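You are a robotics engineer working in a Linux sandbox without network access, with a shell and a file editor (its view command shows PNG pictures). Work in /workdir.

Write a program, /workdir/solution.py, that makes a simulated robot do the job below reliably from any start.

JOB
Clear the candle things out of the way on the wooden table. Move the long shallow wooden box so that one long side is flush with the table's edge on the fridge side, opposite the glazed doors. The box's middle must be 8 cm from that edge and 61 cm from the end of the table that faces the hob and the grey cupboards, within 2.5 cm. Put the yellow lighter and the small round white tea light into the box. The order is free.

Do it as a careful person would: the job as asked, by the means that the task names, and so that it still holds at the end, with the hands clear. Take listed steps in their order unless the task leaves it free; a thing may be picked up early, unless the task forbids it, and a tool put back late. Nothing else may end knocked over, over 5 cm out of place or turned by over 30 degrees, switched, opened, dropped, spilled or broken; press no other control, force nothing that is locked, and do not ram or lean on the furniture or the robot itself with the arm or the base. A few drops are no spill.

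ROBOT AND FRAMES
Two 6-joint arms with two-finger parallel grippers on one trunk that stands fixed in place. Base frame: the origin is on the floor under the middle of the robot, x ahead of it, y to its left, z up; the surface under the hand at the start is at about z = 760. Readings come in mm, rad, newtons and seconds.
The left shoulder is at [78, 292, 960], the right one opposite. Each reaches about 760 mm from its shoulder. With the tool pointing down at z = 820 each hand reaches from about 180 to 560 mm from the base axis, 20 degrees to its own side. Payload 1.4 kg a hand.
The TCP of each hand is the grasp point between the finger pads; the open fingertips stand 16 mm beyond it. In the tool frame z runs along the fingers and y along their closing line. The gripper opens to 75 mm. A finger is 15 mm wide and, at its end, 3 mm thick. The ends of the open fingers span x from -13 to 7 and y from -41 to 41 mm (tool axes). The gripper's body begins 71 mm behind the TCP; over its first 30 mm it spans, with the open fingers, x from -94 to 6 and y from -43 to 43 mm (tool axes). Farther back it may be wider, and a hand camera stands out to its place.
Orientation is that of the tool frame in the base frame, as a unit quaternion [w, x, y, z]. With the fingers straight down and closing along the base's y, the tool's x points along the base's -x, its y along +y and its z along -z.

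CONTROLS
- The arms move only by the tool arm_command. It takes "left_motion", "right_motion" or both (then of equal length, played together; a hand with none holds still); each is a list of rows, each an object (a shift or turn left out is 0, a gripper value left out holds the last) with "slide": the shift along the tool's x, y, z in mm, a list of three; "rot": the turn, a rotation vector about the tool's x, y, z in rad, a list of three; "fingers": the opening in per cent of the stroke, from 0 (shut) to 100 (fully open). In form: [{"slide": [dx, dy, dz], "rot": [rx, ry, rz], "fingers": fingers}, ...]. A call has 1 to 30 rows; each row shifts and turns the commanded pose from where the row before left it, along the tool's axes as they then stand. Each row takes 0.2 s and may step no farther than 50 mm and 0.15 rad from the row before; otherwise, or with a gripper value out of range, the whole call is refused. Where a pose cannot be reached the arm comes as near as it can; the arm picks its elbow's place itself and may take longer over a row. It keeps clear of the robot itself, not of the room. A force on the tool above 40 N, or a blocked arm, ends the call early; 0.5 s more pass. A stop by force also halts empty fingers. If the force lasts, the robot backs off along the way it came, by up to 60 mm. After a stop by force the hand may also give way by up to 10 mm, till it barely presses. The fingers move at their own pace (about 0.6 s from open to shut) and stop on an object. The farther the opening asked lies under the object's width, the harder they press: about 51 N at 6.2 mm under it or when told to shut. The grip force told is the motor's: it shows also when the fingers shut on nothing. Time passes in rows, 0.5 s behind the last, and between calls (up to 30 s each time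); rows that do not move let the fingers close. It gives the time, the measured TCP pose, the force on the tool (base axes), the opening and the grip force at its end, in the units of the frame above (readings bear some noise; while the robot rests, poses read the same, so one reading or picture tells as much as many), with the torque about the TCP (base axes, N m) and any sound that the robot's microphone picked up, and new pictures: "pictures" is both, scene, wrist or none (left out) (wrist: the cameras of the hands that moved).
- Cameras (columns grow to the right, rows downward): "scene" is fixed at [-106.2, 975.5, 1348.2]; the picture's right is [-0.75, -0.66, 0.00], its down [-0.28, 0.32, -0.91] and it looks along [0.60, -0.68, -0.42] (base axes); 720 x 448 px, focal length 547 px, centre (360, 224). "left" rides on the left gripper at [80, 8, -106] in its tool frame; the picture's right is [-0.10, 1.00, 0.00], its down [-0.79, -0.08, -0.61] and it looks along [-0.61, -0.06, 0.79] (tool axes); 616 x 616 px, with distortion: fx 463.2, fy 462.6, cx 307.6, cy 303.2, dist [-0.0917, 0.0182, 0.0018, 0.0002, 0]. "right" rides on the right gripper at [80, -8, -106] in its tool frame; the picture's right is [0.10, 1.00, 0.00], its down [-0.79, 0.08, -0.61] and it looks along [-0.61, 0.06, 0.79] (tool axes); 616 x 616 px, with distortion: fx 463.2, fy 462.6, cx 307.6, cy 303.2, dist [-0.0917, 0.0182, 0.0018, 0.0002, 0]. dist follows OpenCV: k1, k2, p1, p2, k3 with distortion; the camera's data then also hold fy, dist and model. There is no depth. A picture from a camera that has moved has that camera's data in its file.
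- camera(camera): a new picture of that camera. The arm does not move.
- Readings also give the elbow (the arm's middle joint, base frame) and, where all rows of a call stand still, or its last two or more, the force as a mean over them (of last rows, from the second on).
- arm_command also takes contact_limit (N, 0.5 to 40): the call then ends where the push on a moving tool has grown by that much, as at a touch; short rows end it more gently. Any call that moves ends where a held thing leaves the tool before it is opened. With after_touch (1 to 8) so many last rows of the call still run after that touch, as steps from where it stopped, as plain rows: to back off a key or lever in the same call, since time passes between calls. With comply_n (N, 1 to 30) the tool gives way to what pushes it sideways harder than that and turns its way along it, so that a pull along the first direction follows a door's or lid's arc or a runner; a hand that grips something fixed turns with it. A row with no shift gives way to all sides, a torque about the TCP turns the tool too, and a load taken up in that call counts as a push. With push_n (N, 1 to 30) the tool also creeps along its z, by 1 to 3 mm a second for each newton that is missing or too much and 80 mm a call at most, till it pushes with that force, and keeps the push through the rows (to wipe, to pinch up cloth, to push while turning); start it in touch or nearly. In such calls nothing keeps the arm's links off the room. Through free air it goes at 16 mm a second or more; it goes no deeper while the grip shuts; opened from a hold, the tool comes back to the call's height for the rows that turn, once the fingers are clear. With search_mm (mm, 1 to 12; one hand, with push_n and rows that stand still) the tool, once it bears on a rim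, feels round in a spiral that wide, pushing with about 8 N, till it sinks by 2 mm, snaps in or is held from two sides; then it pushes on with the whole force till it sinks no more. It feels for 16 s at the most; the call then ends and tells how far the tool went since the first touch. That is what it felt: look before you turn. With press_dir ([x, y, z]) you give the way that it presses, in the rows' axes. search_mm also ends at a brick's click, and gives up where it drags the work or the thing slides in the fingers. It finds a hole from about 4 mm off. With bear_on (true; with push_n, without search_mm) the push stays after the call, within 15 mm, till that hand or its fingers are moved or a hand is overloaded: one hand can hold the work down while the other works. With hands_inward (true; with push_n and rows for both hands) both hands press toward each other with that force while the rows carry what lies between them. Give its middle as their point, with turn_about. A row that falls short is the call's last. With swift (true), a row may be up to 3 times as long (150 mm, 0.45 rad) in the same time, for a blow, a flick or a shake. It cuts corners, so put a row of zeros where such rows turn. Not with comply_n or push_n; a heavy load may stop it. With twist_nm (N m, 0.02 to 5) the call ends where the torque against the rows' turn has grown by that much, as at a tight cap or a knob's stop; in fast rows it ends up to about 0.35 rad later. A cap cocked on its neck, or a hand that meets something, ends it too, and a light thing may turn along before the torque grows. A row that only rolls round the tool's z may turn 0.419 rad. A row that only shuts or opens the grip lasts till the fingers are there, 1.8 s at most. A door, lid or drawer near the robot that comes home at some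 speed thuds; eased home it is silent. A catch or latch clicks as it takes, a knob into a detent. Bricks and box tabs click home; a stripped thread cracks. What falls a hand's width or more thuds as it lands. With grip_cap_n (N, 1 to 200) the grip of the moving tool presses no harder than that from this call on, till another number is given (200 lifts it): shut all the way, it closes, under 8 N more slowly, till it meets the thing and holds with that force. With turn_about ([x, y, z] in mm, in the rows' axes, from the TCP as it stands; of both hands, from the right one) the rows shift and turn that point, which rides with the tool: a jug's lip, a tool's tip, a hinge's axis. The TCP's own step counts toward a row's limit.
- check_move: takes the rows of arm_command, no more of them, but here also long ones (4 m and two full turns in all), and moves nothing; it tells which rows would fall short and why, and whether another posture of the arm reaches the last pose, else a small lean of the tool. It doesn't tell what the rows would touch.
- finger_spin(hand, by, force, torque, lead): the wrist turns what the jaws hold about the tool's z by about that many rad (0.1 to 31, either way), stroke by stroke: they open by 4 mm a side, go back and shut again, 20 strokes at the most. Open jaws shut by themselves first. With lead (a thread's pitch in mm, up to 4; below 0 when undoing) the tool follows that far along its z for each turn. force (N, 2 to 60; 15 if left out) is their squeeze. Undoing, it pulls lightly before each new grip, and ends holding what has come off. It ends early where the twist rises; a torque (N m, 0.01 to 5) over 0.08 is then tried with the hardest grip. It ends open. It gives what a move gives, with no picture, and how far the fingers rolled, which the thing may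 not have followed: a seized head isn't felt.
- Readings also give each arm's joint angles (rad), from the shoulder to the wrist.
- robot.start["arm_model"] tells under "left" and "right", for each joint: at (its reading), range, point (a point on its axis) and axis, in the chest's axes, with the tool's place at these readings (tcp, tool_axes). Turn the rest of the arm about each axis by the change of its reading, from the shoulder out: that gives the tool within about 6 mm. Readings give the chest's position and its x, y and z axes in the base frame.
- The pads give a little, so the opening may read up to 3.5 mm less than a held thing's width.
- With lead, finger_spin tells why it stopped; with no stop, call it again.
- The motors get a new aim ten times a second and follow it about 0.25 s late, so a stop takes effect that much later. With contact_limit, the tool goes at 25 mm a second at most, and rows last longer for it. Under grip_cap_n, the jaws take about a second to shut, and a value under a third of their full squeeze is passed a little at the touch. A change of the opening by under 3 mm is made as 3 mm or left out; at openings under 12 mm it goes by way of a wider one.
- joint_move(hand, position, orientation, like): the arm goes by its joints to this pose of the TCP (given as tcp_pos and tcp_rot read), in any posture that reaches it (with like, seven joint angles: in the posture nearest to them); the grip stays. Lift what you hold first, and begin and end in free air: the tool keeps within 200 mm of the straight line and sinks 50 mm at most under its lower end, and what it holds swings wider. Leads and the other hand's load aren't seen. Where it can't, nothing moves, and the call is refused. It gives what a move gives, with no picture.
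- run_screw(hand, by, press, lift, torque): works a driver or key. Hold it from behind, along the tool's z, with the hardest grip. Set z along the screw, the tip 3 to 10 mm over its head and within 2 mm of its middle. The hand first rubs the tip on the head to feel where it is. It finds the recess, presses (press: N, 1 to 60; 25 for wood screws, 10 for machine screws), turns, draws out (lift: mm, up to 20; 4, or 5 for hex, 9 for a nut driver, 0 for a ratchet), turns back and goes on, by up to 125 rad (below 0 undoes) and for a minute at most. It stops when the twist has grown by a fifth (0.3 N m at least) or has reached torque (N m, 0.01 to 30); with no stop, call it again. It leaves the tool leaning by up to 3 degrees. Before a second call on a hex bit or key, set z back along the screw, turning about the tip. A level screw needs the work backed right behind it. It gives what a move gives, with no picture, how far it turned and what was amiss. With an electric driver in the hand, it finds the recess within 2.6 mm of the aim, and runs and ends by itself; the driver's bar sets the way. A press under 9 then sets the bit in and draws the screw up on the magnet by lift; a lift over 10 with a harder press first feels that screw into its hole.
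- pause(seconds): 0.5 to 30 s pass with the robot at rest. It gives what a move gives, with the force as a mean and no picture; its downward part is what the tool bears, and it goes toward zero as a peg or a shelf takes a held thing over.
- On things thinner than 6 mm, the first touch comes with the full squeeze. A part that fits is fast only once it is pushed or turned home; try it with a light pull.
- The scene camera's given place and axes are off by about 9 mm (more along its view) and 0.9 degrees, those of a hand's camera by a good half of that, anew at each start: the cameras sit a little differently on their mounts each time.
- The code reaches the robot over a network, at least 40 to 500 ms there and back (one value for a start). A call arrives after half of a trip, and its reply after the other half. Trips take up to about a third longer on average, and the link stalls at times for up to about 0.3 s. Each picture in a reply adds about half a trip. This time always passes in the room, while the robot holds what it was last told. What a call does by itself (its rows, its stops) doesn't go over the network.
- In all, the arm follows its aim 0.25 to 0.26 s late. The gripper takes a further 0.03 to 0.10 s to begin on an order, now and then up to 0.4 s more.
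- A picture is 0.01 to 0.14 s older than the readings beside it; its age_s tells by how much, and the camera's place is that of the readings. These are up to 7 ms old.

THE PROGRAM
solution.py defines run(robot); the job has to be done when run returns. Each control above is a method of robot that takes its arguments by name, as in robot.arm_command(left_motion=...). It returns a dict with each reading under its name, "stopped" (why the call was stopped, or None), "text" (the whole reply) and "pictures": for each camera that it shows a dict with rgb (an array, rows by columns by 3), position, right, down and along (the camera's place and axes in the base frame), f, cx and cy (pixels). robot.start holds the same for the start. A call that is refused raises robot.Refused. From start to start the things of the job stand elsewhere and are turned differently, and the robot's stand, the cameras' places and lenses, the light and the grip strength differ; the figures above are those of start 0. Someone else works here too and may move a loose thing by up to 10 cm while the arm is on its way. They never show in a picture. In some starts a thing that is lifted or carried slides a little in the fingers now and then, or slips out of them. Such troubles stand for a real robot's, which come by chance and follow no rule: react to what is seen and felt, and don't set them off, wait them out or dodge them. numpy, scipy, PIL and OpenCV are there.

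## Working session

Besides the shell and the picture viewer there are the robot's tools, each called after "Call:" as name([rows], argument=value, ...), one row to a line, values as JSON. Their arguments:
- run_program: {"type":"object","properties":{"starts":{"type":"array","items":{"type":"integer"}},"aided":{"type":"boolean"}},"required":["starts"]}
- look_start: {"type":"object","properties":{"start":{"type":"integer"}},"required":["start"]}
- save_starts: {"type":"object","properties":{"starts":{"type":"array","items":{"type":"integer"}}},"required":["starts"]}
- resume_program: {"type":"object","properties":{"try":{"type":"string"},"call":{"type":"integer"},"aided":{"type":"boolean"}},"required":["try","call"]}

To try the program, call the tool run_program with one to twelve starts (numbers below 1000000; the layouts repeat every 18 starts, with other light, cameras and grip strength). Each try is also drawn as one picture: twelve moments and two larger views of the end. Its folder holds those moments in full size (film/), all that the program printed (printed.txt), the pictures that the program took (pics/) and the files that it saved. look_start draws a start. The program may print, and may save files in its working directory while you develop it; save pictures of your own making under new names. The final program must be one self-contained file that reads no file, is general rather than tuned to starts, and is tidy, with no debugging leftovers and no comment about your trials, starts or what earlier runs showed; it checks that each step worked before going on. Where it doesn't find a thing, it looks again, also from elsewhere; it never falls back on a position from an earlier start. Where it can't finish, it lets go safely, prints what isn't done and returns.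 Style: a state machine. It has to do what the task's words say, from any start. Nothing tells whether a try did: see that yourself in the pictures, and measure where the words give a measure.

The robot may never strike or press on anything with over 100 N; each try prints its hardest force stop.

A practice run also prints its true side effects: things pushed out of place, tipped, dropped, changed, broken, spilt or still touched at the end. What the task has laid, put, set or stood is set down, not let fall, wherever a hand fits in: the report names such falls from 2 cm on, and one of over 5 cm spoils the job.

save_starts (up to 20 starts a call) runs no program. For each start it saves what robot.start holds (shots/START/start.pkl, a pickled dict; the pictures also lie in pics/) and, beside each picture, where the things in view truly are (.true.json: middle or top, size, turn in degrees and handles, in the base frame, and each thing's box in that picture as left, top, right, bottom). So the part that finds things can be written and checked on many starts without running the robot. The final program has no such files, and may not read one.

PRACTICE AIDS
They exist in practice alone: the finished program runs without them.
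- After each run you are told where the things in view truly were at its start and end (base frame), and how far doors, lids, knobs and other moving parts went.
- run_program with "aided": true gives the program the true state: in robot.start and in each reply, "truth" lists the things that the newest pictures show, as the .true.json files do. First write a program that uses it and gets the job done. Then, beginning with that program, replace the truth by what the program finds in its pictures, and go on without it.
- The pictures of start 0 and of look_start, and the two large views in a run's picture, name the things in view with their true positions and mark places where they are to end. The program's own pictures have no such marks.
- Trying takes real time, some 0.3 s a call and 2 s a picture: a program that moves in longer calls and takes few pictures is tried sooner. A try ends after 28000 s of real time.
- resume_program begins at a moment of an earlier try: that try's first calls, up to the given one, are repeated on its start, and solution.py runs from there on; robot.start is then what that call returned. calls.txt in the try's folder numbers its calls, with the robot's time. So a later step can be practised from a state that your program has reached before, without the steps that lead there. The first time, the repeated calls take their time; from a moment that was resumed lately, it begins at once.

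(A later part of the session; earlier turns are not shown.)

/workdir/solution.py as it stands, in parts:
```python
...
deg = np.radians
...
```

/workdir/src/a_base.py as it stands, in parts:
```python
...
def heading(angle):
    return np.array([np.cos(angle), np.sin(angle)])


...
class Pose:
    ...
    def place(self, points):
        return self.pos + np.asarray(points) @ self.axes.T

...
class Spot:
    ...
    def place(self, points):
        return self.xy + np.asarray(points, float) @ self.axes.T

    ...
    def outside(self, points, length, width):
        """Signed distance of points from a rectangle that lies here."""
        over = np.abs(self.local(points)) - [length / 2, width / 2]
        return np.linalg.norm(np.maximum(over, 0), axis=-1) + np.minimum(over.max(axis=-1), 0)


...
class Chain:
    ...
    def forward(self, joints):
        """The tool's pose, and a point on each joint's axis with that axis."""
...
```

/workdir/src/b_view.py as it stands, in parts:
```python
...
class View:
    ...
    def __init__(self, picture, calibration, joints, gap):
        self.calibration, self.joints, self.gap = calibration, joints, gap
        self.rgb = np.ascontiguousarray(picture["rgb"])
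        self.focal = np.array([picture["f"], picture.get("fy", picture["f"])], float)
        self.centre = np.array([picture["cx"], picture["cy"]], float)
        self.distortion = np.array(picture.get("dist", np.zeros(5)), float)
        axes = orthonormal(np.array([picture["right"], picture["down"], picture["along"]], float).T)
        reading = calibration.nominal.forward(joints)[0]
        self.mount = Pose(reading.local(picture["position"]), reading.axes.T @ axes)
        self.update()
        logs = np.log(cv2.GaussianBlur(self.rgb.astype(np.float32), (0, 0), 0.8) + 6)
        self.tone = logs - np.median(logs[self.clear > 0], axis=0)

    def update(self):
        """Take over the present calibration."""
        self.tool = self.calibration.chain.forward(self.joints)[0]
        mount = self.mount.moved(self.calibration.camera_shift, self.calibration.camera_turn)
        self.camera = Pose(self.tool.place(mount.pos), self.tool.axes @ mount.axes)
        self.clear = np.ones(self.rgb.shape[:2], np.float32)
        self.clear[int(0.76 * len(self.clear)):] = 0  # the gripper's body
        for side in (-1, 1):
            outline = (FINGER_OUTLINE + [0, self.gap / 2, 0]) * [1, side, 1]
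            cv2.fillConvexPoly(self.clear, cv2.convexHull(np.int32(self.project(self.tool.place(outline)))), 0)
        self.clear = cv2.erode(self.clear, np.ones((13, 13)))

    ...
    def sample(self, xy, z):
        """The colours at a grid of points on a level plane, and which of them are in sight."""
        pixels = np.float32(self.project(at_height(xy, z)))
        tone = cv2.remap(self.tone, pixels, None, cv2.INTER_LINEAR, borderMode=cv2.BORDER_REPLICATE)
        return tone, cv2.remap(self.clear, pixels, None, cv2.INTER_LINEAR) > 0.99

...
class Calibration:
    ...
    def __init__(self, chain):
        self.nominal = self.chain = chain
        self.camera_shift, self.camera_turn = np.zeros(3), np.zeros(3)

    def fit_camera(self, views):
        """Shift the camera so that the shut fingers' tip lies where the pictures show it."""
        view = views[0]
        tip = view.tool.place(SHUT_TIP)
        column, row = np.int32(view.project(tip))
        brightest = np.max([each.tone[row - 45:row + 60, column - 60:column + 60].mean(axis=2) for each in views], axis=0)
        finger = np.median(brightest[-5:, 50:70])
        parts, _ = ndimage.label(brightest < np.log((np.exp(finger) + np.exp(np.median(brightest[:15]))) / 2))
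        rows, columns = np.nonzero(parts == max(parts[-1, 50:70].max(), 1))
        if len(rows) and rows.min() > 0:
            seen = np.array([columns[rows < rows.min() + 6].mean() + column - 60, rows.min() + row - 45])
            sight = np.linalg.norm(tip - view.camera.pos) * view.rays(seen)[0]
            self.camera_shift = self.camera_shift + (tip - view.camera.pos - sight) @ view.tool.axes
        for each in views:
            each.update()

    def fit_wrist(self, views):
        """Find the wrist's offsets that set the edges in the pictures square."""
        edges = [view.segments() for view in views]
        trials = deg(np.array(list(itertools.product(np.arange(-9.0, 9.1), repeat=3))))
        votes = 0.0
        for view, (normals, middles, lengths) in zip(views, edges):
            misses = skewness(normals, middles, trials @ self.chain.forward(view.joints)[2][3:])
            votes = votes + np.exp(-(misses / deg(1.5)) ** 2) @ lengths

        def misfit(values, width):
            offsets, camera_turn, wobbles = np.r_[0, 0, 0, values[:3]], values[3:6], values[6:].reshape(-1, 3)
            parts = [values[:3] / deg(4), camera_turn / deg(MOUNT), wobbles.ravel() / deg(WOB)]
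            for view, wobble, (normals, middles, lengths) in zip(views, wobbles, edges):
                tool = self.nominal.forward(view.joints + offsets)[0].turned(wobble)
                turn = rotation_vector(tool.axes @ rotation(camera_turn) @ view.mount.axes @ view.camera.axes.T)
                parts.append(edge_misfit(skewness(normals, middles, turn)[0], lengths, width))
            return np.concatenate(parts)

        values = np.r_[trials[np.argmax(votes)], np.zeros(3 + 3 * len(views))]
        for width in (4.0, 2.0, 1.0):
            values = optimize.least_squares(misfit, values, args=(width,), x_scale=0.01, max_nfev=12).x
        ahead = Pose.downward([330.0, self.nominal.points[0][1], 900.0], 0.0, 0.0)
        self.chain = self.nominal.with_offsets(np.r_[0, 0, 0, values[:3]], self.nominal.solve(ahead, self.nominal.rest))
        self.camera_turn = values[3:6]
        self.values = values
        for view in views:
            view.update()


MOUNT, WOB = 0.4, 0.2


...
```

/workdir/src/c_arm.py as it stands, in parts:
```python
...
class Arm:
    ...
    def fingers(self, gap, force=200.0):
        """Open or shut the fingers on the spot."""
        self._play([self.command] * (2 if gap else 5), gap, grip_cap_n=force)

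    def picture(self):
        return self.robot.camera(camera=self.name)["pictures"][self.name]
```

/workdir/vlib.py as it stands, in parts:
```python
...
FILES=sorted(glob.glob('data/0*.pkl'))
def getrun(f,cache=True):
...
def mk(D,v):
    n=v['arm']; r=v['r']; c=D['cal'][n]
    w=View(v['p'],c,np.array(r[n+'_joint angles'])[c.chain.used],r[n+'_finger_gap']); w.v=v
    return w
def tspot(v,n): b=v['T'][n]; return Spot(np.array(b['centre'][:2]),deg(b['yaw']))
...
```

```bash
cd /workdir && cat src/x_aided.py src/z_debug.py vlib.py mkdata.py
```

```text
class Calibration:
    def __init__(self, start):
        chest = Pose(np.array(start["chest position"], float), np.array(start["chest axes"], float).T)
        self.chains = {n: Chain(start["arm_model"][n], chest) for n in ("left", "right")}
    def true_pose(self, name, joints, reading): return reading
    def solve(self, name, pose, joints): return self.chains[name].solve(pose, joints)

def P(x,y,z,yaw,tilt): return Pose.downward([x,y,z],deg(yaw),deg(tilt))
def job(robot):
    cal=Calibration(robot.start); L,R=Arm(robot,'left',cal),Arm(robot,'right',cal); lay=Layout(); T={}
    def upd(reply):
        for t in reply.get('truth',[]): T[t['name']]=t
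        sp=lambda n: Spot(np.array(T[n]['centre'][:2]),deg(T[n]['yaw']))
        if 'seed box' in T: lay.box=sp('seed box')
        for n in ITEM_SIZE:
            if n in T: lay.items[n]=sp(n)
        lay.pots=[(sp(n).xy,T[n]['size'][0]/2) for n in('jade plant','carved coconut bowl') if n in T]
        if 'glass table mat' in T:
            e=np.linspace(-1,1,15); lay.mat=sp('glass table mat').place([(155*a,117*b) for a in e for b in e if max(abs(a),abs(b))==1])
    def look(a,tag): robot.tag=tag; a.picture(); upd(robot.log[-1])
    upd(robot.start)
    ty=T['drop-leaf table']['top'][1]; goal=Spot(np.array([329.,ty-273]),np.pi/2)
    home={L:P(230,330,1025,5,4),R:P(270,goal.xy[1]-270,1040,42,8)}
    for a,p in ((L,P(240,440,1025,15,4)),(R,P(230,-60,1010,5,4)),(R,P(300,-200,1085,15,22)),(L,P(230,180,1020,-10,4)),(L,P(320,230,1080,-25,22)),(L,home[L]),(R,home[R])):
        a.transit(p,0); look(a,'survey')
    def do_box():
        h=plan_hold(lay,[L,R],goal); a=h.arm; print('hold',a.name,h.point,h.turn,h.tilt,len(h.route),lay.box_clearance(h.route).min().round())
        b0=lay.box
        a.transit(h.pose(lay.box).backed(LOOK_BACK),WALL_GAP); look(a,'boxlook')
        if lay.box.distance(b0)>10: print('moved'); return do_box()
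        a.move(h.pose(lay.box).backed(40),within=3); look(a,'boxhover'); look(R,'observe')
        if lay.box.distance(b0)>10: print('moved'); return do_box()
        a.move(h.pose(lay.box),within=2.5,stride=10); a.fingers(0); print('gap',a.gap)
        a.glide([h.pose(s) for s in h.route[1::2]+h.route[-1:]]); a.move(h.pose(h.route[-1]),within=3)
        look(R,'held'); look(a,'held'); print(tr('seed box'))
        a.fingers(WALL_GAP); a.move(a.pose.backed(70),within=10); a.transit(home[L],0); look(L,'check'); look(R,'check'); a.transit(home[a],0)
    def tr(n): return (T[n]['centre'],T[n]['yaw'],T[n]['tilt'])
    def do_item(n):
        k=plan_pick(lay,[L,R],n); a=k.arm; print('pick',n,a.name,np.degrees([k.yaw,k.tilt])); o=R if a is L else L
        s0=lay.items[n]; fl=T[n]['foot_top_z'][0]
        g=lambda: pinch_pose(lay.items[n].xy,fl,k.yaw,k.tilt)
        a.transit(g().backed(LOOK_BACK),ITEM_GAP[n]); look(a,'look '+n)
        for back in (50,15):
            if lay.items[n].distance(s0)>10: print('moved',tr(n)); a.move(a.pose.backed(40)); a.transit(home[a],0); look(a,'survey'); return do_item(n)
            a.move(g().backed(back),within=2.5); look(a,'hover '+n)
        z=a.touch_down(g()); print('touch',a.pose.pos-g().pos); look(a,'down '+n)
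        a.fingers(0,20); print('gap',a.gap,a.reply[a.name+'_finger_force']); look(a,'grip '+n)
        z=a.pose.pos[2]+CARRY_HEIGHT-(fl-760)
        a.move(a.pose.shifted((z-a.pose.pos[2])*UP),within=3,stride=10); look(a,'lifted '+n); print(tr(n))
        for _ in range(2):
            b0=lay.box; drop,_=plan_drop(lay,a,n,k.tilt,a.joints)
            d=pinch_pose(drop.xy,TABLE_Z+BOX_FLOOR,drop.yaw,k.tilt)
            a.glide([d.shifted((z-d.pos[2])*UP)]); look(a,'over '+n); look(o,'watch '+n)
            if lay.box.distance(b0)<10: break
            print('box moved',tr('seed box'))
        a.move(d.shifted(12*UP)); print('down',round(a.touch_down(d),1)); a.fingers(ITEM_SIZE[n][1]+20); look(a,'set '+n); print(tr(n))
        a.move(a.pose.backed(70),within=10); a.transit(home[a],0); look(L,'check'); look(R,'check')
    home[L]=P(260,goal.xy[1]+250,1030,-35,8); L.transit(home[L],0); look(L,'survey')
    for f in (do_box,lambda:do_item(TEA_LIGHT),lambda:do_item(LIGHTER)):
        for attempt in range(3):
            try: f(); break
            except Trouble as e:
                print('TROUBLE',e)
                for a in (L,R):
                    if a.pose.pos[2]<900: look(a,'trouble'); a.fingers(60); a.move(a.pose.shifted(70*UP),within=10); a.transit(home[a],0)
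                look(L,'check'); look(R,'check')
def run(robot): job(robot)


class _Tap:
    def __init__(s, robot):
        s.r, s.start, s.Refused, s.tag, s.log = robot, robot.start, robot.Refused, '', [dict(robot.start, tag='start')]
        s.trace = []
    def __getattr__(s, name):
        def call(**kw):
            r = getattr(s.r, name)(**kw)
            d = dict(s.log[-1] if name == 'camera' else {}); d.update(r, tag=s.tag, call=name); d.pop('arm_model', None); d['args'] = kw; s.log.append(d)
            for h in ('left', 'right'):
                if h + '_motion' in kw:
                    s.trace.append(f"{len(s.log)-1} t{r['time_s']} {h} n{len(kw[h+'_motion'])} {r[h+'_tcp_pos']} F{r[h+'_wrist_force']} gap {r[h+'_finger_gap']} {(r['stopped'] or '')[:110]} {[l[:150] for l in r['text'].splitlines() if 'reach' in l or 'sound' in l]}")
            return r
        return call
_run = run
def run(robot):
    import pickle
    np.set_printoptions(precision=1, suppress=True, linewidth=160)
    tap = _Tap(robot)
    try: _run(tap)
    finally:
        pickle.dump(tap.log, open('log.pkl', 'wb')); open('trace.txt', 'w').write('\n'.join(tap.trace))
from lib import *; from mont import mont
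import glob,time,sys,os
for _f in('a_base','b_view','b_find'):
    if os.path.exists(f'src/{_f}.py'): exec(open(f'src/{_f}.py').read())
np.set_printoptions(precision=1,suppress=True,linewidth=200)
FILES=sorted(glob.glob('data/0*.pkl'))
def getrun(f,cache=True):
    D=pickle.load(open(f,'rb')); s=D['start']
    chest=Pose(np.array(s["chest position"],float),np.array(s["chest axes"],float).T)
    D['cal']={n:Calibration(Chain(s['arm_model'][n],chest)) for n in('left','right')}
    cf=f[:-4]+'.cal'
    if cache and os.path.exists(cf):
        C=pickle.load(open(cf,'rb'))
        for n,c in D['cal'].items():
            off,c.camera_shift,c.camera_turn=C[n]
            c.chain=c.nominal.with_offsets(off,c.nominal.solve(Pose.downward([330.0,c.nominal.points[0][1],900.0],0.0,0.0),c.nominal.rest))
    return D
def mk(D,v):
    n=v['arm']; r=v['r']; c=D['cal'][n]
    w=View(v['p'],c,np.array(r[n+'_joint angles'])[c.chain.used],r[n+'_finger_gap']); w.v=v
    return w
def tspot(v,n): b=v['T'][n]; return Spot(np.array(b['centre'][:2]),deg(b['yaw']))
def survey(D,n): return [v for v in D['V'] if v['arm']==n and v['tag']=='survey' and v['k']<=16]
def over(w,z,x0,x1,y0,y1,res,ch=None,gain=110):
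    xy=np.stack(np.meshgrid(np.arange(x1,x0,-res),np.arange(y1,y0,-res),indexing='ij'),-1)
    t,ok=w.sample(xy,z)
    if ch is not None: t=np.repeat((t@np.array(ch,np.float32))[...,None],3,-1)
    im=np.uint8(np.clip(170+gain*t[...,::-1],0,255)); im[~ok]=(60,0,60); return np.ascontiguousarray(im)
import sys,os,glob
from lib import *
os.makedirs('data',exist_ok=True)
for run in sys.argv[1:]:
    L=load(run); T={}; V=[]
    for k,r in enumerate(L):
        for t in r.get('truth',[]): T[t['name']]=t
        for n,p in r.get('pictures',{}).items():
            if n!='scene': V.append(dict(k=k,tag=r['tag'],arm=n,p=p,r={a:b for a,b in r.items() if a not in('pictures','text','args','truth')},T=dict(T),seen=[t['name'] for t in r.get('truth',[])]))
    for v in V:
        for n in T: v['T'].setdefault(n,next(w['T'][n] for w in V if n in w['T']))
    pickle.dump(dict(start={a:b for a,b in L[0].items() if a not in('truth',)},V=V,ty=T['drop-leaf table']['top'][1]),open(f'data/{run}.pkl','wb'))
```

```bash
cd /workdir && cat lib.py mont.py show.py t_cal.py t_edge.py t_box.py t_box2.py t_pos.py; ls runs; ls runs/011_start10 runs/011_start10/film
```

```text
import numpy as np, json, pickle, cv2
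from scipy.spatial.transform import Rotation as Rot
from scipy.optimize import least_squares
def camRt(p):
    R=np.array([p['right'],p['down'],p['along']],float).T
    U,_,V=np.linalg.svd(R)
    return U@V,np.array(p['position'],float)
def proj(p,X,R=None,t=None):
    if R is None: R,t=camRt(p)
    c=(np.asarray(X,float)-t)@R
    x,y=c[...,0]/c[...,2],c[...,1]/c[...,2]
    if 'dist' in p:
        k1,k2,p1,p2,k3=p['dist']; r2=x*x+y*y
        g=1+k1*r2+k2*r2*r2+k3*r2**3
        x,y=x*g+2*p1*x*y+p2*(r2+2*x*x),y*g+p1*(r2+2*y*y)+2*p2*x*y
    return np.stack([p['f']*x+p['cx'],p.get('fy',p['f'])*y+p['cy']],-1)
def corners(t):
    c=np.array(t['centre']);s=np.array(t['size'])/2
    a=np.radians(t['yaw'])
    R=Rot.from_euler('z',a).as_matrix()
    if t['name']=='tea light':
        th=np.linspace(0,2*np.pi,48,endpoint=False)
        return np.array([c+[19*np.cos(q),19*np.sin(q),z] for q in th for z in(-7,7)])
    return np.array([c+R@(s*[i,j,k]) for i in(-1,1) for j in(-1,1) for k in(-1,1)])
def rectify(p,z=760,x0=150,x1=1150,y0=-450,y1=750,res=2.,R=None,t=None,grid=True):
    xs=np.arange(x1,x0,-res); ys=np.arange(y1,y0,-res)
    X=np.stack(list(np.meshgrid(xs,ys,indexing='ij'))+[np.full((len(xs),len(ys)),float(z))],-1)
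    if R is None: R,t=camRt(p)
    uv=proj(p,X,R,t).astype(np.float32)
    c=(X-t)@R; bad=(c[...,2]<1)|(np.hypot(c[...,0],c[...,1])>1.2*c[...,2]); uv[bad]=-10
    im=cv2.remap(np.ascontiguousarray(p['rgb'][...,::-1]),uv[...,0],uv[...,1],cv2.INTER_LINEAR)
    if grid:
        for x in range(int(np.ceil(x0/100))*100,int(x1),100):
            r=int((x1-x)/res); im[r,::4]=(0,255,0); cv2.putText(im,str(x),(0,r),0,.35,(0,255,0))
        for y in range(int(np.ceil(y0/100))*100,int(y1),100):
            c=int((y1-y)/res); im[::4,c]=(0,255,0); cv2.putText(im,str(y),(c,10),0,.35,(0,255,0))
    return im
def load(run): return pickle.load(open(f'runs/{run}/log.pkl','rb'))
def start(s): return pickle.load(open(f'shots/{s}/start.pkl','rb'))
import sys,cv2,numpy as np
def mont(files,out,cols=3,scale=1.0,labels=None):
    ims=[cv2.imread(f) if isinstance(f,str) else f for f in files]
    ims=[cv2.resize(i,None,fx=scale,fy=scale,interpolation=cv2.INTER_AREA if scale<1 else cv2.INTER_CUBIC) for i in ims]
    h=max(i.shape[0] for i in ims);w=max(i.shape[1] for i in ims)
    rows=(len(ims)+cols-1)//cols
    M=np.zeros((rows*h,cols*w,3),np.uint8)
    for k,i in enumerate(ims):
        y,x=(k//cols)*h,(k%cols)*w
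        M[y:y+i.shape[0],x:x+i.shape[1]]=i
        l=labels[k] if labels else (files[k][-28:] if isinstance(files[k],str) else str(k))
        cv2.putText(M,str(l),(x+3,y+14),0,0.45,(0,255,255),1)
    cv2.imwrite(out,M)
if __name__=='__main__':
    mont(sys.argv[4:],sys.argv[1],int(sys.argv[2]),float(sys.argv[3]))
import sys
from lib import *
from mont import mont
def pics(run,pat=None):
    out=[]
    for k,r in enumerate(load(run)):
        for n,p in r.get('pictures',{}).items():
            if n=='scene': continue
            if pat is None or any(q in r['tag'] for q in pat.split('|')): out.append((k,r['tag'],n,p,r))
    return out
if __name__=='__main__':
    ims=[];lab=[]
    for run in sys.argv[1].split(','):
        for k,tag,n,p,r in pics(run,sys.argv[2]):
            ims.append(np.ascontiguousarray(p['rgb'][...,::-1])); lab.append(f'{run[4:]} {k} {tag} {n[0]}')
    mont(ims,'pics/m.png',int(sys.argv[3]),float(sys.argv[4]),lab)
from vlib import *
from multiprocessing import Pool
def one(f):
    D=getrun(f,False); C={}; out=[]; E=[]
    for n,c in D['cal'].items():
        W=[mk(D,v) for v in survey(D,n)]; c.fit_wrist(W); c.fit_camera(W)
        C[n]=(np.r_[0,0,0,c.values[:3]],c.camera_shift,c.camera_turn)
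        out.append(f"{f[5:-4]:12s} {n[0]} {c.camera_shift} {np.degrees(c.values[:3])} {np.degrees(c.camera_turn)} wob {np.degrees(np.linalg.norm(c.values[6:].reshape(-1,3),axis=1))}")
        for v in D['V']:
            if v['arm']!=n or v['tag'].split()[0] not in('survey','check','boxlook','start') or v['T']['seed box']['centre'][2]>776: continue
            w=mk(D,v); t=tspot(v,'seed box'); r=fit_box(w,t); m=r[2]
            if m[:4].any() and m[4:8].any() and m[8:].any() and m.sum()>=6: E.append((n,v['k'],v['tag'],np.r_[r[0].xy-t.xy,r[3]*(w.camera.pos[2]-790),np.degrees(wrap(r[0].yaw-t.yaw,np.pi))]))
    pickle.dump(C,open(f[:-4]+'.cal','wb')); return '\n'.join(out),C,E
if __name__=='__main__':
    with Pool(2) as p: R=p.map(one,FILES)
    for o,C,E in R[:4]: print(o)
    np.set_printoptions(precision=2)
    for n in('left','right'):
        A=[np.array([e[3] for e in E if e[0]==n]) for o,C,E in R]; A=[a for a in A if len(a)]
        print(n,'mean',np.vstack(A).mean(0),'std',np.vstack(A).std(0),'within',np.vstack([a-a.mean(0) for a in A]).std(0),'max',np.abs(np.vstack(A)).max(0))
    for k in(0,1,2,8,10,12,16): print(k,np.mean([e[3] for o,C,E in R for e in E if e[0]=='left' and e[1]==k]or[0],0))
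from vlib import *
for f in FILES:
    D=getrun(f); s=f[5:-4].ljust(12); 
    for v in survey(D,'left')+[D['V'][-2]]+survey(D,'right')+[D['V'][-1]]:
        w=mk(D,v); y=w.camera.pos[1]; b=v['T']['seed box']; t=Spot(np.array(b['centre'][:2]),deg(b['yaw']))
        n=find_brink(w,Spot(np.array([400,y]),np.pi),300,(-300,300),t); e=find_brink(w,Spot(np.array([260,300]),np.pi/2),600,(-400,0),t) if v['arm']=='left' else None
        s+=f" {v['arm'][0]}[{'' if n is None else round(400-n-246)}{'' if e is None else ','+str(round(300+e-D['ty']-337.3))}]".ljust(10)
    print(s)
from vlib import *
from multiprocessing import Pool
AREA=(np.array([280.,-150]),np.array([650.,450]))
def one(f):
    D=getrun(f); out=[]
    for v in D['V']:
        if v['tag'].split()[0] not in sys.argv[1].split(','): continue
        w=mk(D,v); b=v['T']['seed box']; t=Spot(np.array(b['centre'][:2]),deg(b['yaw'])); t0=time.time()
        C=search_box(w,AREA); F=[fit_box(w,c) for c in C]; t0=time.time()-t0
        r=max(F,key=lambda r:np.nansum(r[4]*r[2])-.3*(r[1]&~r[2]).sum())
        out.append((f[5:-4],v['k'],v['tag'],v['arm'],r[0].xy-t.xy,np.degrees(wrap(r[0].yaw-t.yaw,np.pi)),r[1],r[2],r[3],r[4],r[5],t0,w.camera.pos[2]-790))
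    return out
if __name__=='__main__':
    with Pool(2) as p: R=sum(p.map(one,FILES),[])
    pickle.dump(R,open('data/box.pk','wb'))
    for r in R:
        if r[0] in sys.argv[2].split(','): print(r[0],r[1],r[2],r[3][0],r[4],round(r[5],1),''.join('#' if m else '.' if s else ' ' for s,m in zip(r[6],r[7])),round(r[8]*r[12],1),(r[9]*10).round(0),round(r[11],1))
import pickle,numpy as np
np.set_printoptions(precision=1,suppress=True,linewidth=200)
R=pickle.load(open('data/box.pk','rb'))
from collections import Counter
good=Counter();
for r in R:
    ok=np.linalg.norm(r[4])<16 and abs(r[5])<2; m=int(r[7].sum()); u=int((r[6]&~r[7]).sum())
    if ok: good[(m,u)]+=1
    elif m>=5 and u<=2: print(r[0],r[1],r[2],r[3][0],r[4],round(r[5],1),''.join('#' if m else '.' if s else ' ' for s,m in zip(r[6],r[7])),round(r[8]*r[12],1),(r[9]*10).round(0))
print(sorted(good.items()),len(R))
from vlib import *
from multiprocessing import Pool
def trimfit(w):
    n,m,l=w.segments(); t=np.zeros(3); e=w.calibration.error(w.joints,w.calibration.offsets)
    if len(l)<5: return
    t0=w.trim.copy()
    for width in(4,2,1):
        t=optimize.least_squares(lambda t:np.r_[(t+t0)/deg(.5),edge_misfit(skewness(n,m,t)[0],l,width)],t,x_scale=.01,max_nfev=12).x
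    w.trim=t0+t; w.update()
def one(f):
    D=getrun(f); out=[]
    for v in D['V']:
        if v['tag'].split()[0] not in('survey','check','boxlook','boxhover','start','held'): continue
        w=mk(D,v); b=v['T']['seed box']; t=Spot(np.array(b['centre'][:2]),deg(b['yaw']))
        if b['centre'][2]>776: continue
        if v['k'] not in D['trims']: trimfit(w)
        r=fit_box(w,t); m=r[2]
        if m[:4].any() and m[4:8].any() and m[8:].any() and m.sum()>=5:
            c=w.calibration; q=w.joints; H=w.camera.pos[2]-790
            err=-np.r_[r[0].xy-t.xy,r[3]*H]
            tool,P,A=c.chain.forward(q)
            out.append(dict(run=f[5:-4],arm=v['arm'],k=v['k'],tag=v['tag'],err=err,q=q,off=c.offsets,dfk=c.chain.forward(q+c.offsets)[0].pos-tool.pos,J=np.cross(A,tool.pos-P),A=A,pos=tool.pos,axes=w.tool.axes,trim=w.trim,n=m.sum(),dyaw=wrap(r[0].yaw-t.yaw,np.pi)))
    return out
if __name__=='__main__':
    with Pool(2) as p: R=sum(p.map(one,FILES),[])
    pickle.dump(R,open('data/pos.pk','wb'))
    for r in R:
        if r['arm']=='left' and r['run'] in('010_start6','010_start15','011_start14','010_start13'): print(r['run'],r['k'],r['tag'].ljust(8),r['pos'].round(),'q1',round(np.degrees(r['q'][0])),'err',r['err'],'dfk',r['dfk'],'trim',np.degrees(r['trim']),r['n'])
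002_start15
003_start0
004_start1
005_start15
005_start16
005_start7
006_start0
006_start1
006_start2
007_start0
007_start1
008_start0
009_start2
009_start3
009_start4
009_start5
010_start10
010_start11
010_start12
010_start13
010_start14
010_start15
010_start16
010_start17
010_start6
010_start7
010_start8
010_start9
011_start10
011_start12
011_start14
011_start16
011_start17
runs/011_start10:
calls.txt
film
film.png
log.pkl
pics
printed.txt
solution.py
trace.txt

runs/011_start10/film:
00_0s.png
01_20s.png
02_33s.png
03_52s.png
04_69s.png
05_80s.png
06_99s.png
07_115s.png
08_135s.png
09_160s.png
10_179s.png
11_204s.png
```

View /workdir/start0/pics/000_scene.png

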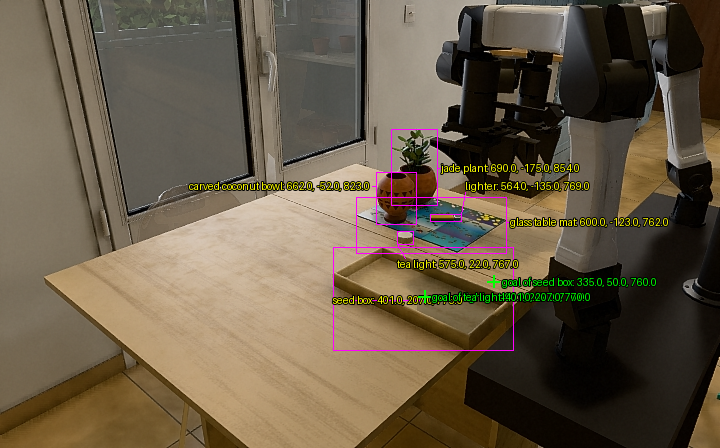

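```bash
cd /workdir && python show.py 010_start7 'survey' 4 0.6
```

```text
(no output)
```

View /workdir/pics/m.png

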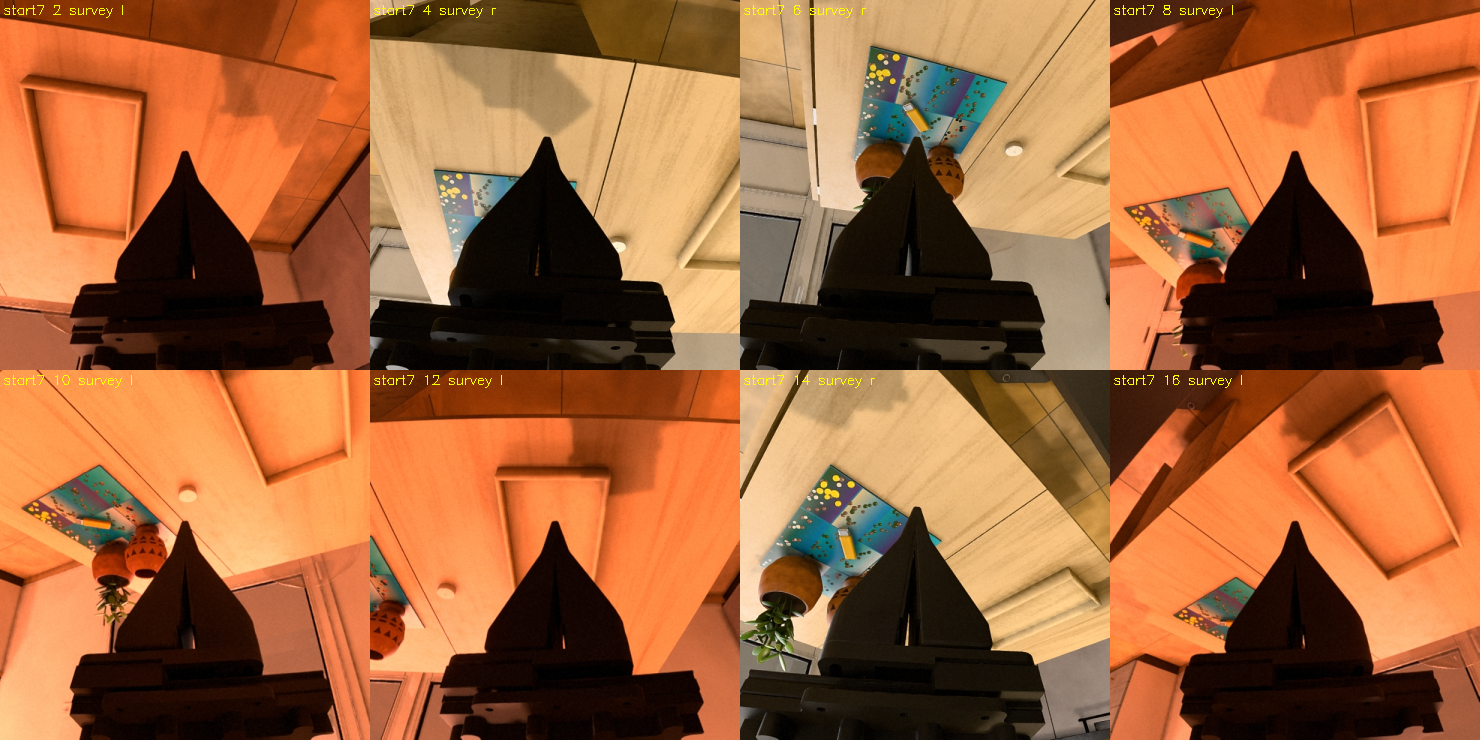

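```bash
cd /workdir && python - <<'E'
import re
s=open('src/b_view.py').read()
s=s.replace('''        self.update()
        logs = np.log(cv2.GaussianBlur(self.rgb.astype(np.float32), (0, 0), 0.8) + 6)
        self.tone = logs - np.median(logs[self.clear > 0], axis=0)
''','''        self.update()
''')
s=s.replace('''        self.rgb = np.ascontiguousarray(picture["rgb"])
''','''        self.logs = np.log(cv2.GaussianBlur(np.float32(picture["rgb"]), (0, 0), 0.8) + 6)
''')
s=s.replace('''        self.tool = self.calibration.chain.forward(self.joints)[0]
''','''        self.tone = self.logs - self.calibration.wood
        self.tool = self.calibration.chain.forward(self.joints)[0]
''')
s=s.replace("self.rgb.shape[:2]","self.logs.shape[:2]")
s=s.replace('''        self.camera_shift, self.camera_turn = np.zeros(3), np.zeros(3)

''','''        self.camera_shift, self.camera_turn = np.zeros(3), np.zeros(3)
        self.wood = np.zeros(3, np.float32)

    def fit(self, views):
        """Calibrate from pictures of the table that were taken with shut fingers."""
        for step in (self._fit_wood, self._fit_wrist, self._fit_camera):
            step(views)
            for view in views:
                view.update()

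    def _fit_wood(self, views):
        self.wood = np.median(np.concatenate([view.logs[view.clear > 0][::7] for view in views]), axis=0)

''')
s=s.replace("def fit_camera","def _fit_camera").replace("def fit_wrist","def _fit_wrist")
s=s.replace('''        for each in views:
            each.update()
''','')
s=s.replace('''        self.values = values
        for view in views:
            view.update()


MOUNT, WOB = 0.4, 0.2
''','')
s=s.replace("deg(MOUNT)","deg(0.4)").replace("deg(WOB)","deg(0.2)")
open('src/b_view.py','w').write(s)
v=open('vlib.py').read()
v=v.replace('''            off,c.camera_shift,c.camera_turn=C[n]
''','''            off,c.camera_shift,c.camera_turn,c.wood=C[n]
''')
open('vlib.py','w').write(v)
t=open('t_cal.py').read()
t=t.replace("c.fit_wrist(W); c.fit_camera(W)","c.fit(W)").replace("C[n]=(np.r_[0,0,0,c.values[:3]],c.camera_shift,c.camera_turn)","C[n]=(c.nominal.rest-c.chain.rest,c.camera_shift,c.camera_turn,c.wood)")
t=t.replace("{np.degrees(c.values[:3])} {np.degrees(c.camera_turn)} wob {np.degrees(np.linalg.norm(c.values[6:].reshape(-1,3),axis=1))}","{np.degrees(C[n][0])} {np.degrees(c.camera_turn)} wood {np.exp(c.wood)-6}")
t=t.replace("R[:4]","R")
open('t_cal.py','w').write(t)
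E
sed -n 66,135p src/b_view.py; time python t_cal.py
```

```text
def skewness(normals, middles, turns):
    """For each turn of a camera, the angle by which each edge misses the nearer of the table's directions."""
    directions = Rotation.from_rotvec(np.reshape(turns, (-1, 3))).as_matrix()[:, :2]
    foreshortening = np.sqrt(np.maximum(1 - (directions @ middles.T) ** 2, 0.02))
    misses = (directions @ normals.T) / foreshortening
    return np.where(np.abs(misses[:, 0]) < np.abs(misses[:, 1]), misses[:, 0], misses[:, 1])


class Calibration:
    """How one hand and its camera truly stand against their readings.

    The wrist's joints are off by some degrees; the table's edges, and other lines along them, show
    by how much. The camera sits some millimetres off its place; its view of the fingertips shows that.
    """

    def __init__(self, chain):
        self.nominal = self.chain = chain
        self.camera_shift, self.camera_turn = np.zeros(3), np.zeros(3)
        self.wood = np.zeros(3, np.float32)

    def fit(self, views):
        """Calibrate from pictures of the table that were taken with shut fingers."""
        for step in (self._fit_wood, self._fit_wrist, self._fit_camera):
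            step(views)
            for view in views:
                view.update()

    def _fit_wood(self, views):
        self.wood = np.median(np.concatenate([view.logs[view.clear > 0][::7] for view in views]), axis=0)

    def _fit_camera(self, views):
        """Shift the camera so that the shut fingers' tip lies where the pictures show it."""
        view = views[0]
        tip = view.tool.place(SHUT_TIP)
        column, row = np.int32(view.project(tip))
        brightest = np.max([each.tone[row - 45:row + 60, column - 60:column + 60].mean(axis=2) for each in views], axis=0)
        finger = np.median(brightest[-5:, 50:70])
        parts, _ = ndimage.label(brightest < np.log((np.exp(finger) + np.exp(np.median(brightest[:15]))) / 2))
        rows, columns = np.nonzero(parts == max(parts[-1, 50:70].max(), 1))
        if len(rows) and rows.min() > 0:
            seen = np.array([columns[rows < rows.min() + 6].mean() + column - 60, rows.min() + row - 45])
            sight = np.linalg.norm(tip - view.camera.pos) * view.rays(seen)[0]
            self.camera_shift = self.camera_shift + (tip - view.camera.pos - sight) @ view.tool.axes

    def _fit_wrist(self, views):
        """Find the wrist's offsets that set the edges in the pictures square."""
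        edges = [view.segments() for view in views]
        trials = deg(np.array(list(itertools.product(np.arange(-9.0, 9.1), repeat=3))))
        votes = 0.0
        for view, (normals, middles, lengths) in zip(views, edges):
            misses = skewness(normals, middles, trials @ self.chain.forward(view.joints)[2][3:])
            votes = votes + np.exp(-(misses / deg(1.5)) ** 2) @ lengths

        def misfit(values, width):
            offsets, camera_turn, wobbles = np.r_[0, 0, 0, values[:3]], values[3:6], values[6:].reshape(-1, 3)
            parts = [values[:3] / deg(4), camera_turn / deg(0.4), wobbles.ravel() / deg(0.2)]
            for view, wobble, (normals, middles, lengths) in zip(views, wobbles, edges):
                tool = self.nominal.forward(view.joints + offsets)[0].turned(wobble)
                turn = rotation_vector(tool.axes @ rotation(camera_turn) @ view.mount.axes @ view.camera.axes.T)
                parts.append(edge_misfit(skewness(normals, middles, turn)[0], lengths, width))
            return np.concatenate(parts)

        values = np.r_[trials[np.argmax(votes)], np.zeros(3 + 3 * len(views))]
        for width in (4.0, 2.0, 1.0):
            values = optimize.least_squares(misfit, values, args=(width,), x_scale=0.01, max_nfev=12).x
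        ahead = Pose.downward([330.0, self.nominal.points[0][1], 900.0], 0.0, 0.0)
        self.chain = self.nominal.with_offsets(np.r_[0, 0, 0, values[:3]], self.nominal.solve(ahead, self.nominal.rest))
        self.camera_turn = values[3:6]

009_start2   l [-2.6  6.3 -0.9] [ 0.   0.   0.   0.1 -0.9 -5.4] [-0.4 -0.5  0.1] wood [177.7 148.3 102.4]
009_start2   r [-0.6  1.5 -0.4] [ 0.   0.   0.   2.1  3.6 -3.2] [-0.1 -0.5 -0. ] wood [180.5 150.1 105.9]
009_start3   l [0.5 0.2 0.3] [ 0.   0.   0.   0.7  3.2 -3.1] [0.3 0.  0. ] wood [160.6 144.8 106.3]
009_start3   r [4.1 4.7 2.3] [ 0.   0.   0.   0.1 -0.1 -3.2] [ 0.1 -0.2 -0. ] wood [168.4 147.2 106.8]
009_start4   l [-0.1  3.1  0.2] [ 0.   0.   0.   1.5 -1.5 -0.9] [-0.2  0.1  0. ] wood [168.4 137.9  95.1]
009_start4   r [ 2.5 -3.6  1.8] [ 0.   0.   0.   3.1  0.9 -0.6] [-0.1 -0.4 -0. ] wood [175.9 143.1 102.9]
009_start5   l [1.8 2.6 1.3] [0.  0.  0.  0.1 0.4 2.2] [-0.3 -0.3 -0. ] wood [143.8 117.5  80.3]
009_start5   r [-3.5  2.1 -2.2] [ 0.   0.   0.  -3.6 -0.2 -0.7] [ 0.1 -0.4 -0. ] wood [182.4 156.6 110.4]
010_start11  l [ 3.3 -2.3  1.9] [ 0.   0.   0.  -0.9 -0.7 -0.5] [ 0.3 -0.   0. ] wood [175.9 141.8  95.9]
010_start11  r [ 2.8 -1.3  1.8] [ 0.   0.   0.  -1.7 -0.  -0.4] [ 0.1  0.1 -0. ] wood [173.4 144.1 102.2]
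010_start13  l [-1.   2.1 -0.4] [ 0.   0.   0.   2.3 -1.4  2.3] [-0.2  0.2 -0. ] wood [177.7 144.   95.5]
010_start13  r [5.2 0.3 3.2] [ 0.   0.   0.   1.2 -0.1 -2.1] [ 0.3 -0.2 -0. ] wood [168.1 142.9 101.6]
010_start15  l [ 1.1 -5.4  0.4] [ 0.   0.   0.   3.4 -2.1  1.7] [-0.2  0.1 -0. ] wood [166.3 135.3  93. ]
010_start15  r [-1.4  6.5 -1. ] [ 0.   0.   0.  -0.9  3.5  3.7] [-0.6 -0.3  0. ] wood [173.7 144.6 107.1]
010_start6   l [-1.6 -0.2 -0.9] [ 0.   0.   0.   5.  -0.9 -0.8] [ 0.2 -0.   0. ] wood [192.2 161.1 113.7]
010_start6   r [0.8 0.3 0.5] [0.  0.  0.  1.4 0.1 1.5] [-0.1 -0.3  0. ] wood [191.8 157.3 111.5]
010_start7   l [1.8 0.6 1.1] [ 0.   0.   0.  -0.9 -0.1  1.5] [-0.1 -0.1 -0. ] wood [252.6 127.   63.9]
010_start7   r [-3.1  6.5 -2. ] [ 0.   0.   0.   1.4 -1.   4.3] [ 0.4 -0.3  0. ] wood [214.1 170.6 117.7]
010_start8   l [-1.7  0.1 -1. ] [ 0.   0.   0.   0.4 -0.6  1.5] [ 0.1  0.  -0. ] wood [174.1 144.8  97.7]
010_start8   r [3.8 3.9 2.1] [ 0.   0.   0.  -2.  -1.3 -0.6] [ 0.1 -0.  -0. ] wood [170.  140.3  96.5]
010_start9   l [ 2.1 -2.3  1.2] [ 0.   0.   0.   0.5 -0.4 -0.2] [-0.4 -0.1  0. ] wood [175.4 142.9  98. ]
010_start9   r [-2.  -2.3 -1. ] [ 0.   0.   0.   2.2  1.3 -0.9] [ 0.4 -0.2 -0. ] wood [175.4 144.8 103.8]
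011_start10  l [ 2.2 -0.1  1.3] [ 0.   0.   0.   2.  -0.9 -1.5] [-0.2 -0.2  0. ] wood [171.6 140.   94. ]
011_start10  r [ 0.  -1.6  0.1] [ 0.   0.   0.  -1.8  1.9  0.1] [ 0.4 -0.1  0. ] wood [162.2 126.6  84.4]
011_start12  l [ 3.9 -3.1  2.2] [ 0.   0.   0.   1.1  0.1 -2. ] [-0.3 -0.2  0. ] wood [192.  158.4 107.7]
011_start12  r [-1.8  2.6 -1.2] [0.  0.  0.  1.8 2.2 1. ] [ 0.1 -0.5  0. ] wood [197.5 165.5 116.4]
011_start14  l [1.8 4.8 1.4] [0.  0.  0.  3.7 0.1 2.3] [-0.3 -0.  -0. ] wood [175.5 146.2 103.2]
011_start14  r [-3.4  1.2 -2.1] [ 0.   0.   0.   2.   1.8 -2.9] [ 0.2 -0.2 -0. ] wood [180.6 153.5 111. ]
011_start16  l [-2.   2.5 -1. ] [0.  0.  0.  0.4 1.3 0.7] [-0.5 -0.3 -0. ] wood [185.9 155.3 109.1]
011_start16  r [-0.3 -1.4 -0.1] [ 0.   0.   0.   2.5  2.  -5.3] [ 0.2 -0.3 -0.1] wood [169.9 143.9 109.6]
011_start17  l [3.1 3.4 2.1] [ 0.   0.   0.  -0.8 -1.8 -1.9] [-0.3 -0.1  0. ] wood [182.9 149.2 103. ]
011_start17  r [-2.2  1.4 -1.4] [ 0.   0.   0.   3.6  2.6 -2. ] [ 0.2 -0.3 -0. ] wood [181.9 150.6 106.6]
left mean [ 1.33 -0.89  0.35 -0.14] std [2.82 2.57 3.46 0.35] within [1.49 1.98 1.57 0.31] max [8.96 6.55 9.75 1.  ]
right mean [ 1.12 -4.29  2.59 -0.15] std [2.46 2.4  3.39 0.32] within [1.32 1.65 1.26 0.24] max [8.16 8.5  9.72 0.78]
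0 [-1.19 -2.96  1.94 -0.17]
1 0.0
2 [ 0.05 -0.65 -2.27 -0.07]
8 [ 0.74 -3.1   0.89 -0.13]
10 [ 1.5  -0.93  1.66  0.09]
12 [ 0.55  0.38 -1.09  0.01]
16 [ 0.89 -0.42  0.56  0.07]
real	0m9.664s
user	0m17.967s
sys	0m0.710s
```

```bash
cd /workdir && cat > t_col.py <<'E'
from vlib import *
from multiprocessing import Pool
def med(w,xy,z):
    t,ok=w.sample(xy[None],z)
    return np.median(t[0],0) if ok.mean()>.8 else np.full(3,np.nan)
th=np.linspace(0,2*np.pi,24,endpoint=False)
def one(f):
    D=getrun(f); out=[]
    for v in D['V']:
        if v['tag'].split()[0] not in('survey','check','look','hover','boxlook'): continue
        w=mk(D,v); T=v['T']; t=tspot(v,'tea light'); l=tspot(v,'lighter'); b=tspot(v,'seed box')
        zt=T['tea light']['centre'][2]+7; zl=T['lighter']['centre'][2]+5.5
        inbox=b.outside(t.xy,320,160)<0
        out.append(dict(run=f[5:-4],arm=v['arm'],tag=v['tag'],k=v['k'],inbox=inbox,
          tea=med(w,t.xy+6*heading(th).T,zt),ring=med(w,t.xy+36*heading(th).T,zt),
          li=med(w,l.place(np.c_[np.linspace(0,20,9),np.zeros(9)]),zl),
          bowl=med(w,tspot(v,'carved coconut bowl').xy+15*heading(th).T,810),plant=med(w,tspot(v,'jade plant').xy+15*heading(th).T,810)))
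    return out
if __name__=='__main__':
    with Pool(2) as p: R=sum(p.map(one,FILES),[])
    pickle.dump(R,open('data/col.pk','wb'))
    np.set_printoptions(precision=2)
    def st(n,A):
        A=np.array([a for a in A if np.isfinite(a).all()])
        if len(A): print(n.ljust(22),len(A),'p2',np.percentile(A,2,0),'med',np.median(A,0),'p98',np.percentile(A,98,0),'B-G',np.percentile(A[:,2]-A[:,1],[0,2,50,98,100]),'R-G',np.percentile(A[:,0]-A[:,1],[0,2,50,98,100]))
    for odd in(False,True):
        Q=[r for r in R if (r['run']=='010_start7' and r['arm']=='left')==odd]
        for tag in('survey','check','look','hover'):
            P=[r for r in Q if r['tag'].split()[0]==tag]
            st(tag+' tea',[r['tea'] for r in P]); st(tag+' tea-ring',[r['tea']-r['ring'] for r in P]); st(tag+' lighter',[r['li'] for r in P])
        st('bowl',[r['bowl'] for r in Q]); st('plant',[r['plant'] for r in Q])
E
python t_col.py
```

```text
survey tea             45 p2 [0.12 0.24 0.44] med [0.22 0.34 0.56] p98 [0.36 0.5  0.77] B-G [0.15 0.16 0.22 0.28 0.29] R-G [-0.17 -0.17 -0.13 -0.09 -0.08]
survey tea-ring        36 p2 [0.11 0.22 0.31] med [0.18 0.31 0.52] p98 [0.54 0.71 0.75] B-G [-0.05 -0.04  0.2   0.26  0.26] R-G [-0.2  -0.2  -0.12  0.06  0.17]
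survey lighter         59 p2 [ 0.04 -0.07 -1.39] med [ 0.13  0.02 -1.15] p98 [ 0.24  0.12 -0.67] B-G [-1.42 -1.38 -1.15 -0.71 -0.65] R-G [0.08 0.09 0.12 0.15 0.16]
check tea              60 p2 [0.1  0.21 0.37] med [0.22 0.33 0.52] p98 [0.31 0.42 0.61] B-G [0.15 0.15 0.18 0.22 0.22] R-G [-0.15 -0.14 -0.11 -0.08 -0.08]
check tea-ring         57 p2 [0.16 0.29 0.52] med [0.2  0.32 0.57] p98 [0.3  0.45 0.73] B-G [0.23 0.23 0.25 0.29 0.29] R-G [-0.16 -0.15 -0.12 -0.1  -0.1 ]
check lighter          62 p2 [ 0.04 -0.1  -1.93] med [ 0.17  0.04 -1.25] p98 [ 0.29  0.15 -0.93] B-G [-2.03 -1.98 -1.24 -1.03 -0.99] R-G [0.1  0.1  0.12 0.15 0.15]
look tea               17 p2 [-0.16 -0.02  0.19] med [0.   0.17 0.44] p98 [0.26 0.4  0.66] B-G [0.2  0.2  0.26 0.3  0.3 ] R-G [-0.18 -0.18 -0.16 -0.12 -0.12]
look tea-ring          17 p2 [0.02 0.19 0.33] med [0.22 0.37 0.55] p98 [0.35 0.47 0.73] B-G [-0.12 -0.05  0.17  0.32  0.33] R-G [-0.19 -0.18 -0.13 -0.08 -0.08]
look lighter           25 p2 [-0.08 -0.19 -2.29] med [ 0.12 -0.02 -2.13] p98 [ 0.26  0.16 -0.42] B-G [-2.28 -2.26 -2.12 -0.51 -0.48] R-G [0.07 0.07 0.12 0.16 0.16]
hover tea              31 p2 [-0.4  -0.26 -0.05] med [-0.09  0.09  0.36] p98 [0.08 0.27 0.57] B-G [0.18 0.2  0.29 0.33 0.33] R-G [-0.21 -0.2  -0.18 -0.12 -0.12]
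hover tea-ring         15 p2 [0.01 0.13 0.23] med [0.22 0.37 0.48] p98 [0.38 0.48 0.67] B-G [-0.01 -0.01  0.14  0.28  0.28] R-G [-0.15 -0.15 -0.11 -0.06 -0.06]
hover lighter          41 p2 [-0.55 -0.64 -2.81] med [-0.28 -0.41 -2.59] p98 [ 0.17  0.08 -0.58] B-G [-2.32 -2.31 -2.19 -0.63 -0.38] R-G [0.04 0.05 0.11 0.13 0.14]
bowl                   117 p2 [-1.58 -2.18 -2.84] med [-0.71 -1.15 -2.62] p98 [-0.43 -0.86 -2.36] B-G [-1.64 -1.62 -1.45 -0.6  -0.42] R-G [0.34 0.37 0.44 0.58 0.66]
plant                  116 p2 [-0.77 -1.25 -2.71] med [-0.47 -0.92 -2.38] p98 [-0.29 -0.74 -2.1 ] B-G [-1.71 -1.62 -1.46 -1.28 -0.8 ] R-G [0.42 0.43 0.46 0.49 0.51]
survey tea             2 p2 [0.01 0.39 0.65] med [0.01 0.43 0.69] p98 [0.01 0.47 0.72] B-G [0.25 0.25 0.26 0.27 0.27] R-G [-0.47 -0.46 -0.42 -0.38 -0.38]
survey tea-ring        2 p2 [-0.    0.19  0.29] med [0.   0.19 0.3 ] p98 [0.   0.19 0.3 ] B-G [0.11 0.11 0.11 0.11 0.11] R-G [-0.19 -0.19 -0.19 -0.19 -0.19]
survey lighter         2 p2 [-0.09  0.03 -1.09] med [-0.05  0.08 -0.71] p98 [ 0.    0.13 -0.32] B-G [-1.24 -1.22 -0.79 -0.35 -0.33] R-G [-0.13 -0.13 -0.13 -0.12 -0.12]
check tea              2 p2 [0.   0.3  0.49] med [0.01 0.35 0.54] p98 [0.01 0.39 0.6 ] B-G [0.19 0.2  0.2  0.2  0.2 ] R-G [-0.39 -0.39 -0.34 -0.29 -0.29]
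check tea-ring         2 p2 [-0.    0.28  0.51] med [-0.    0.28  0.52] p98 [0.   0.29 0.52] B-G [0.23 0.23 0.23 0.23 0.23] R-G [-0.29 -0.29 -0.28 -0.28 -0.28]
check lighter          1 p2 [ 0.    0.04 -1.06] med [ 0.    0.04 -1.06] p98 [ 0.    0.04 -1.06] B-G [-1.1 -1.1 -1.1 -1.1 -1.1] R-G [-0.03 -0.03 -0.03 -0.03 -0.03]
look tea               1 p2 [0.01 0.25 0.53] med [0.01 0.25 0.53] p98 [0.01 0.25 0.53] B-G [0.28 0.28 0.28 0.28 0.28] R-G [-0.24 -0.24 -0.24 -0.24 -0.24]
look tea-ring          1 p2 [0.02 0.24 0.4 ] med [0.02 0.24 0.4 ] p98 [0.02 0.24 0.4 ] B-G [0.16 0.16 0.16 0.16 0.16] R-G [-0.23 -0.23 -0.23 -0.23 -0.23]
hover tea              2 p2 [0.01 0.23 0.55] med [0.01 0.25 0.56] p98 [0.01 0.27 0.56] B-G [0.29 0.29 0.31 0.32 0.32] R-G [-0.26 -0.26 -0.24 -0.23 -0.23]
hover tea-ring         1 p2 [0.   0.18 0.29] med [0.   0.18 0.29] p98 [0.   0.18 0.29] B-G [0.11 0.11 0.11 0.11 0.11] R-G [-0.18 -0.18 -0.18 -0.18 -0.18]
bowl                   2 p2 [-0.47 -0.98 -2.23] med [-0.45 -0.96 -2.21] p98 [-0.44 -0.94 -2.2 ] B-G [-1.25 -1.25 -1.25 -1.25 -1.25] R-G [0.5  0.5  0.51 0.51 0.51]
plant                  1 p2 [-0.44 -0.98 -2.32] med [-0.44 -0.98 -2.32] p98 [-0.44 -0.98 -2.32] B-G [-1.34 -1.34 -1.34 -1.34 -1.34] R-G [0.54 0.54 0.54 0.54 0.54]
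```

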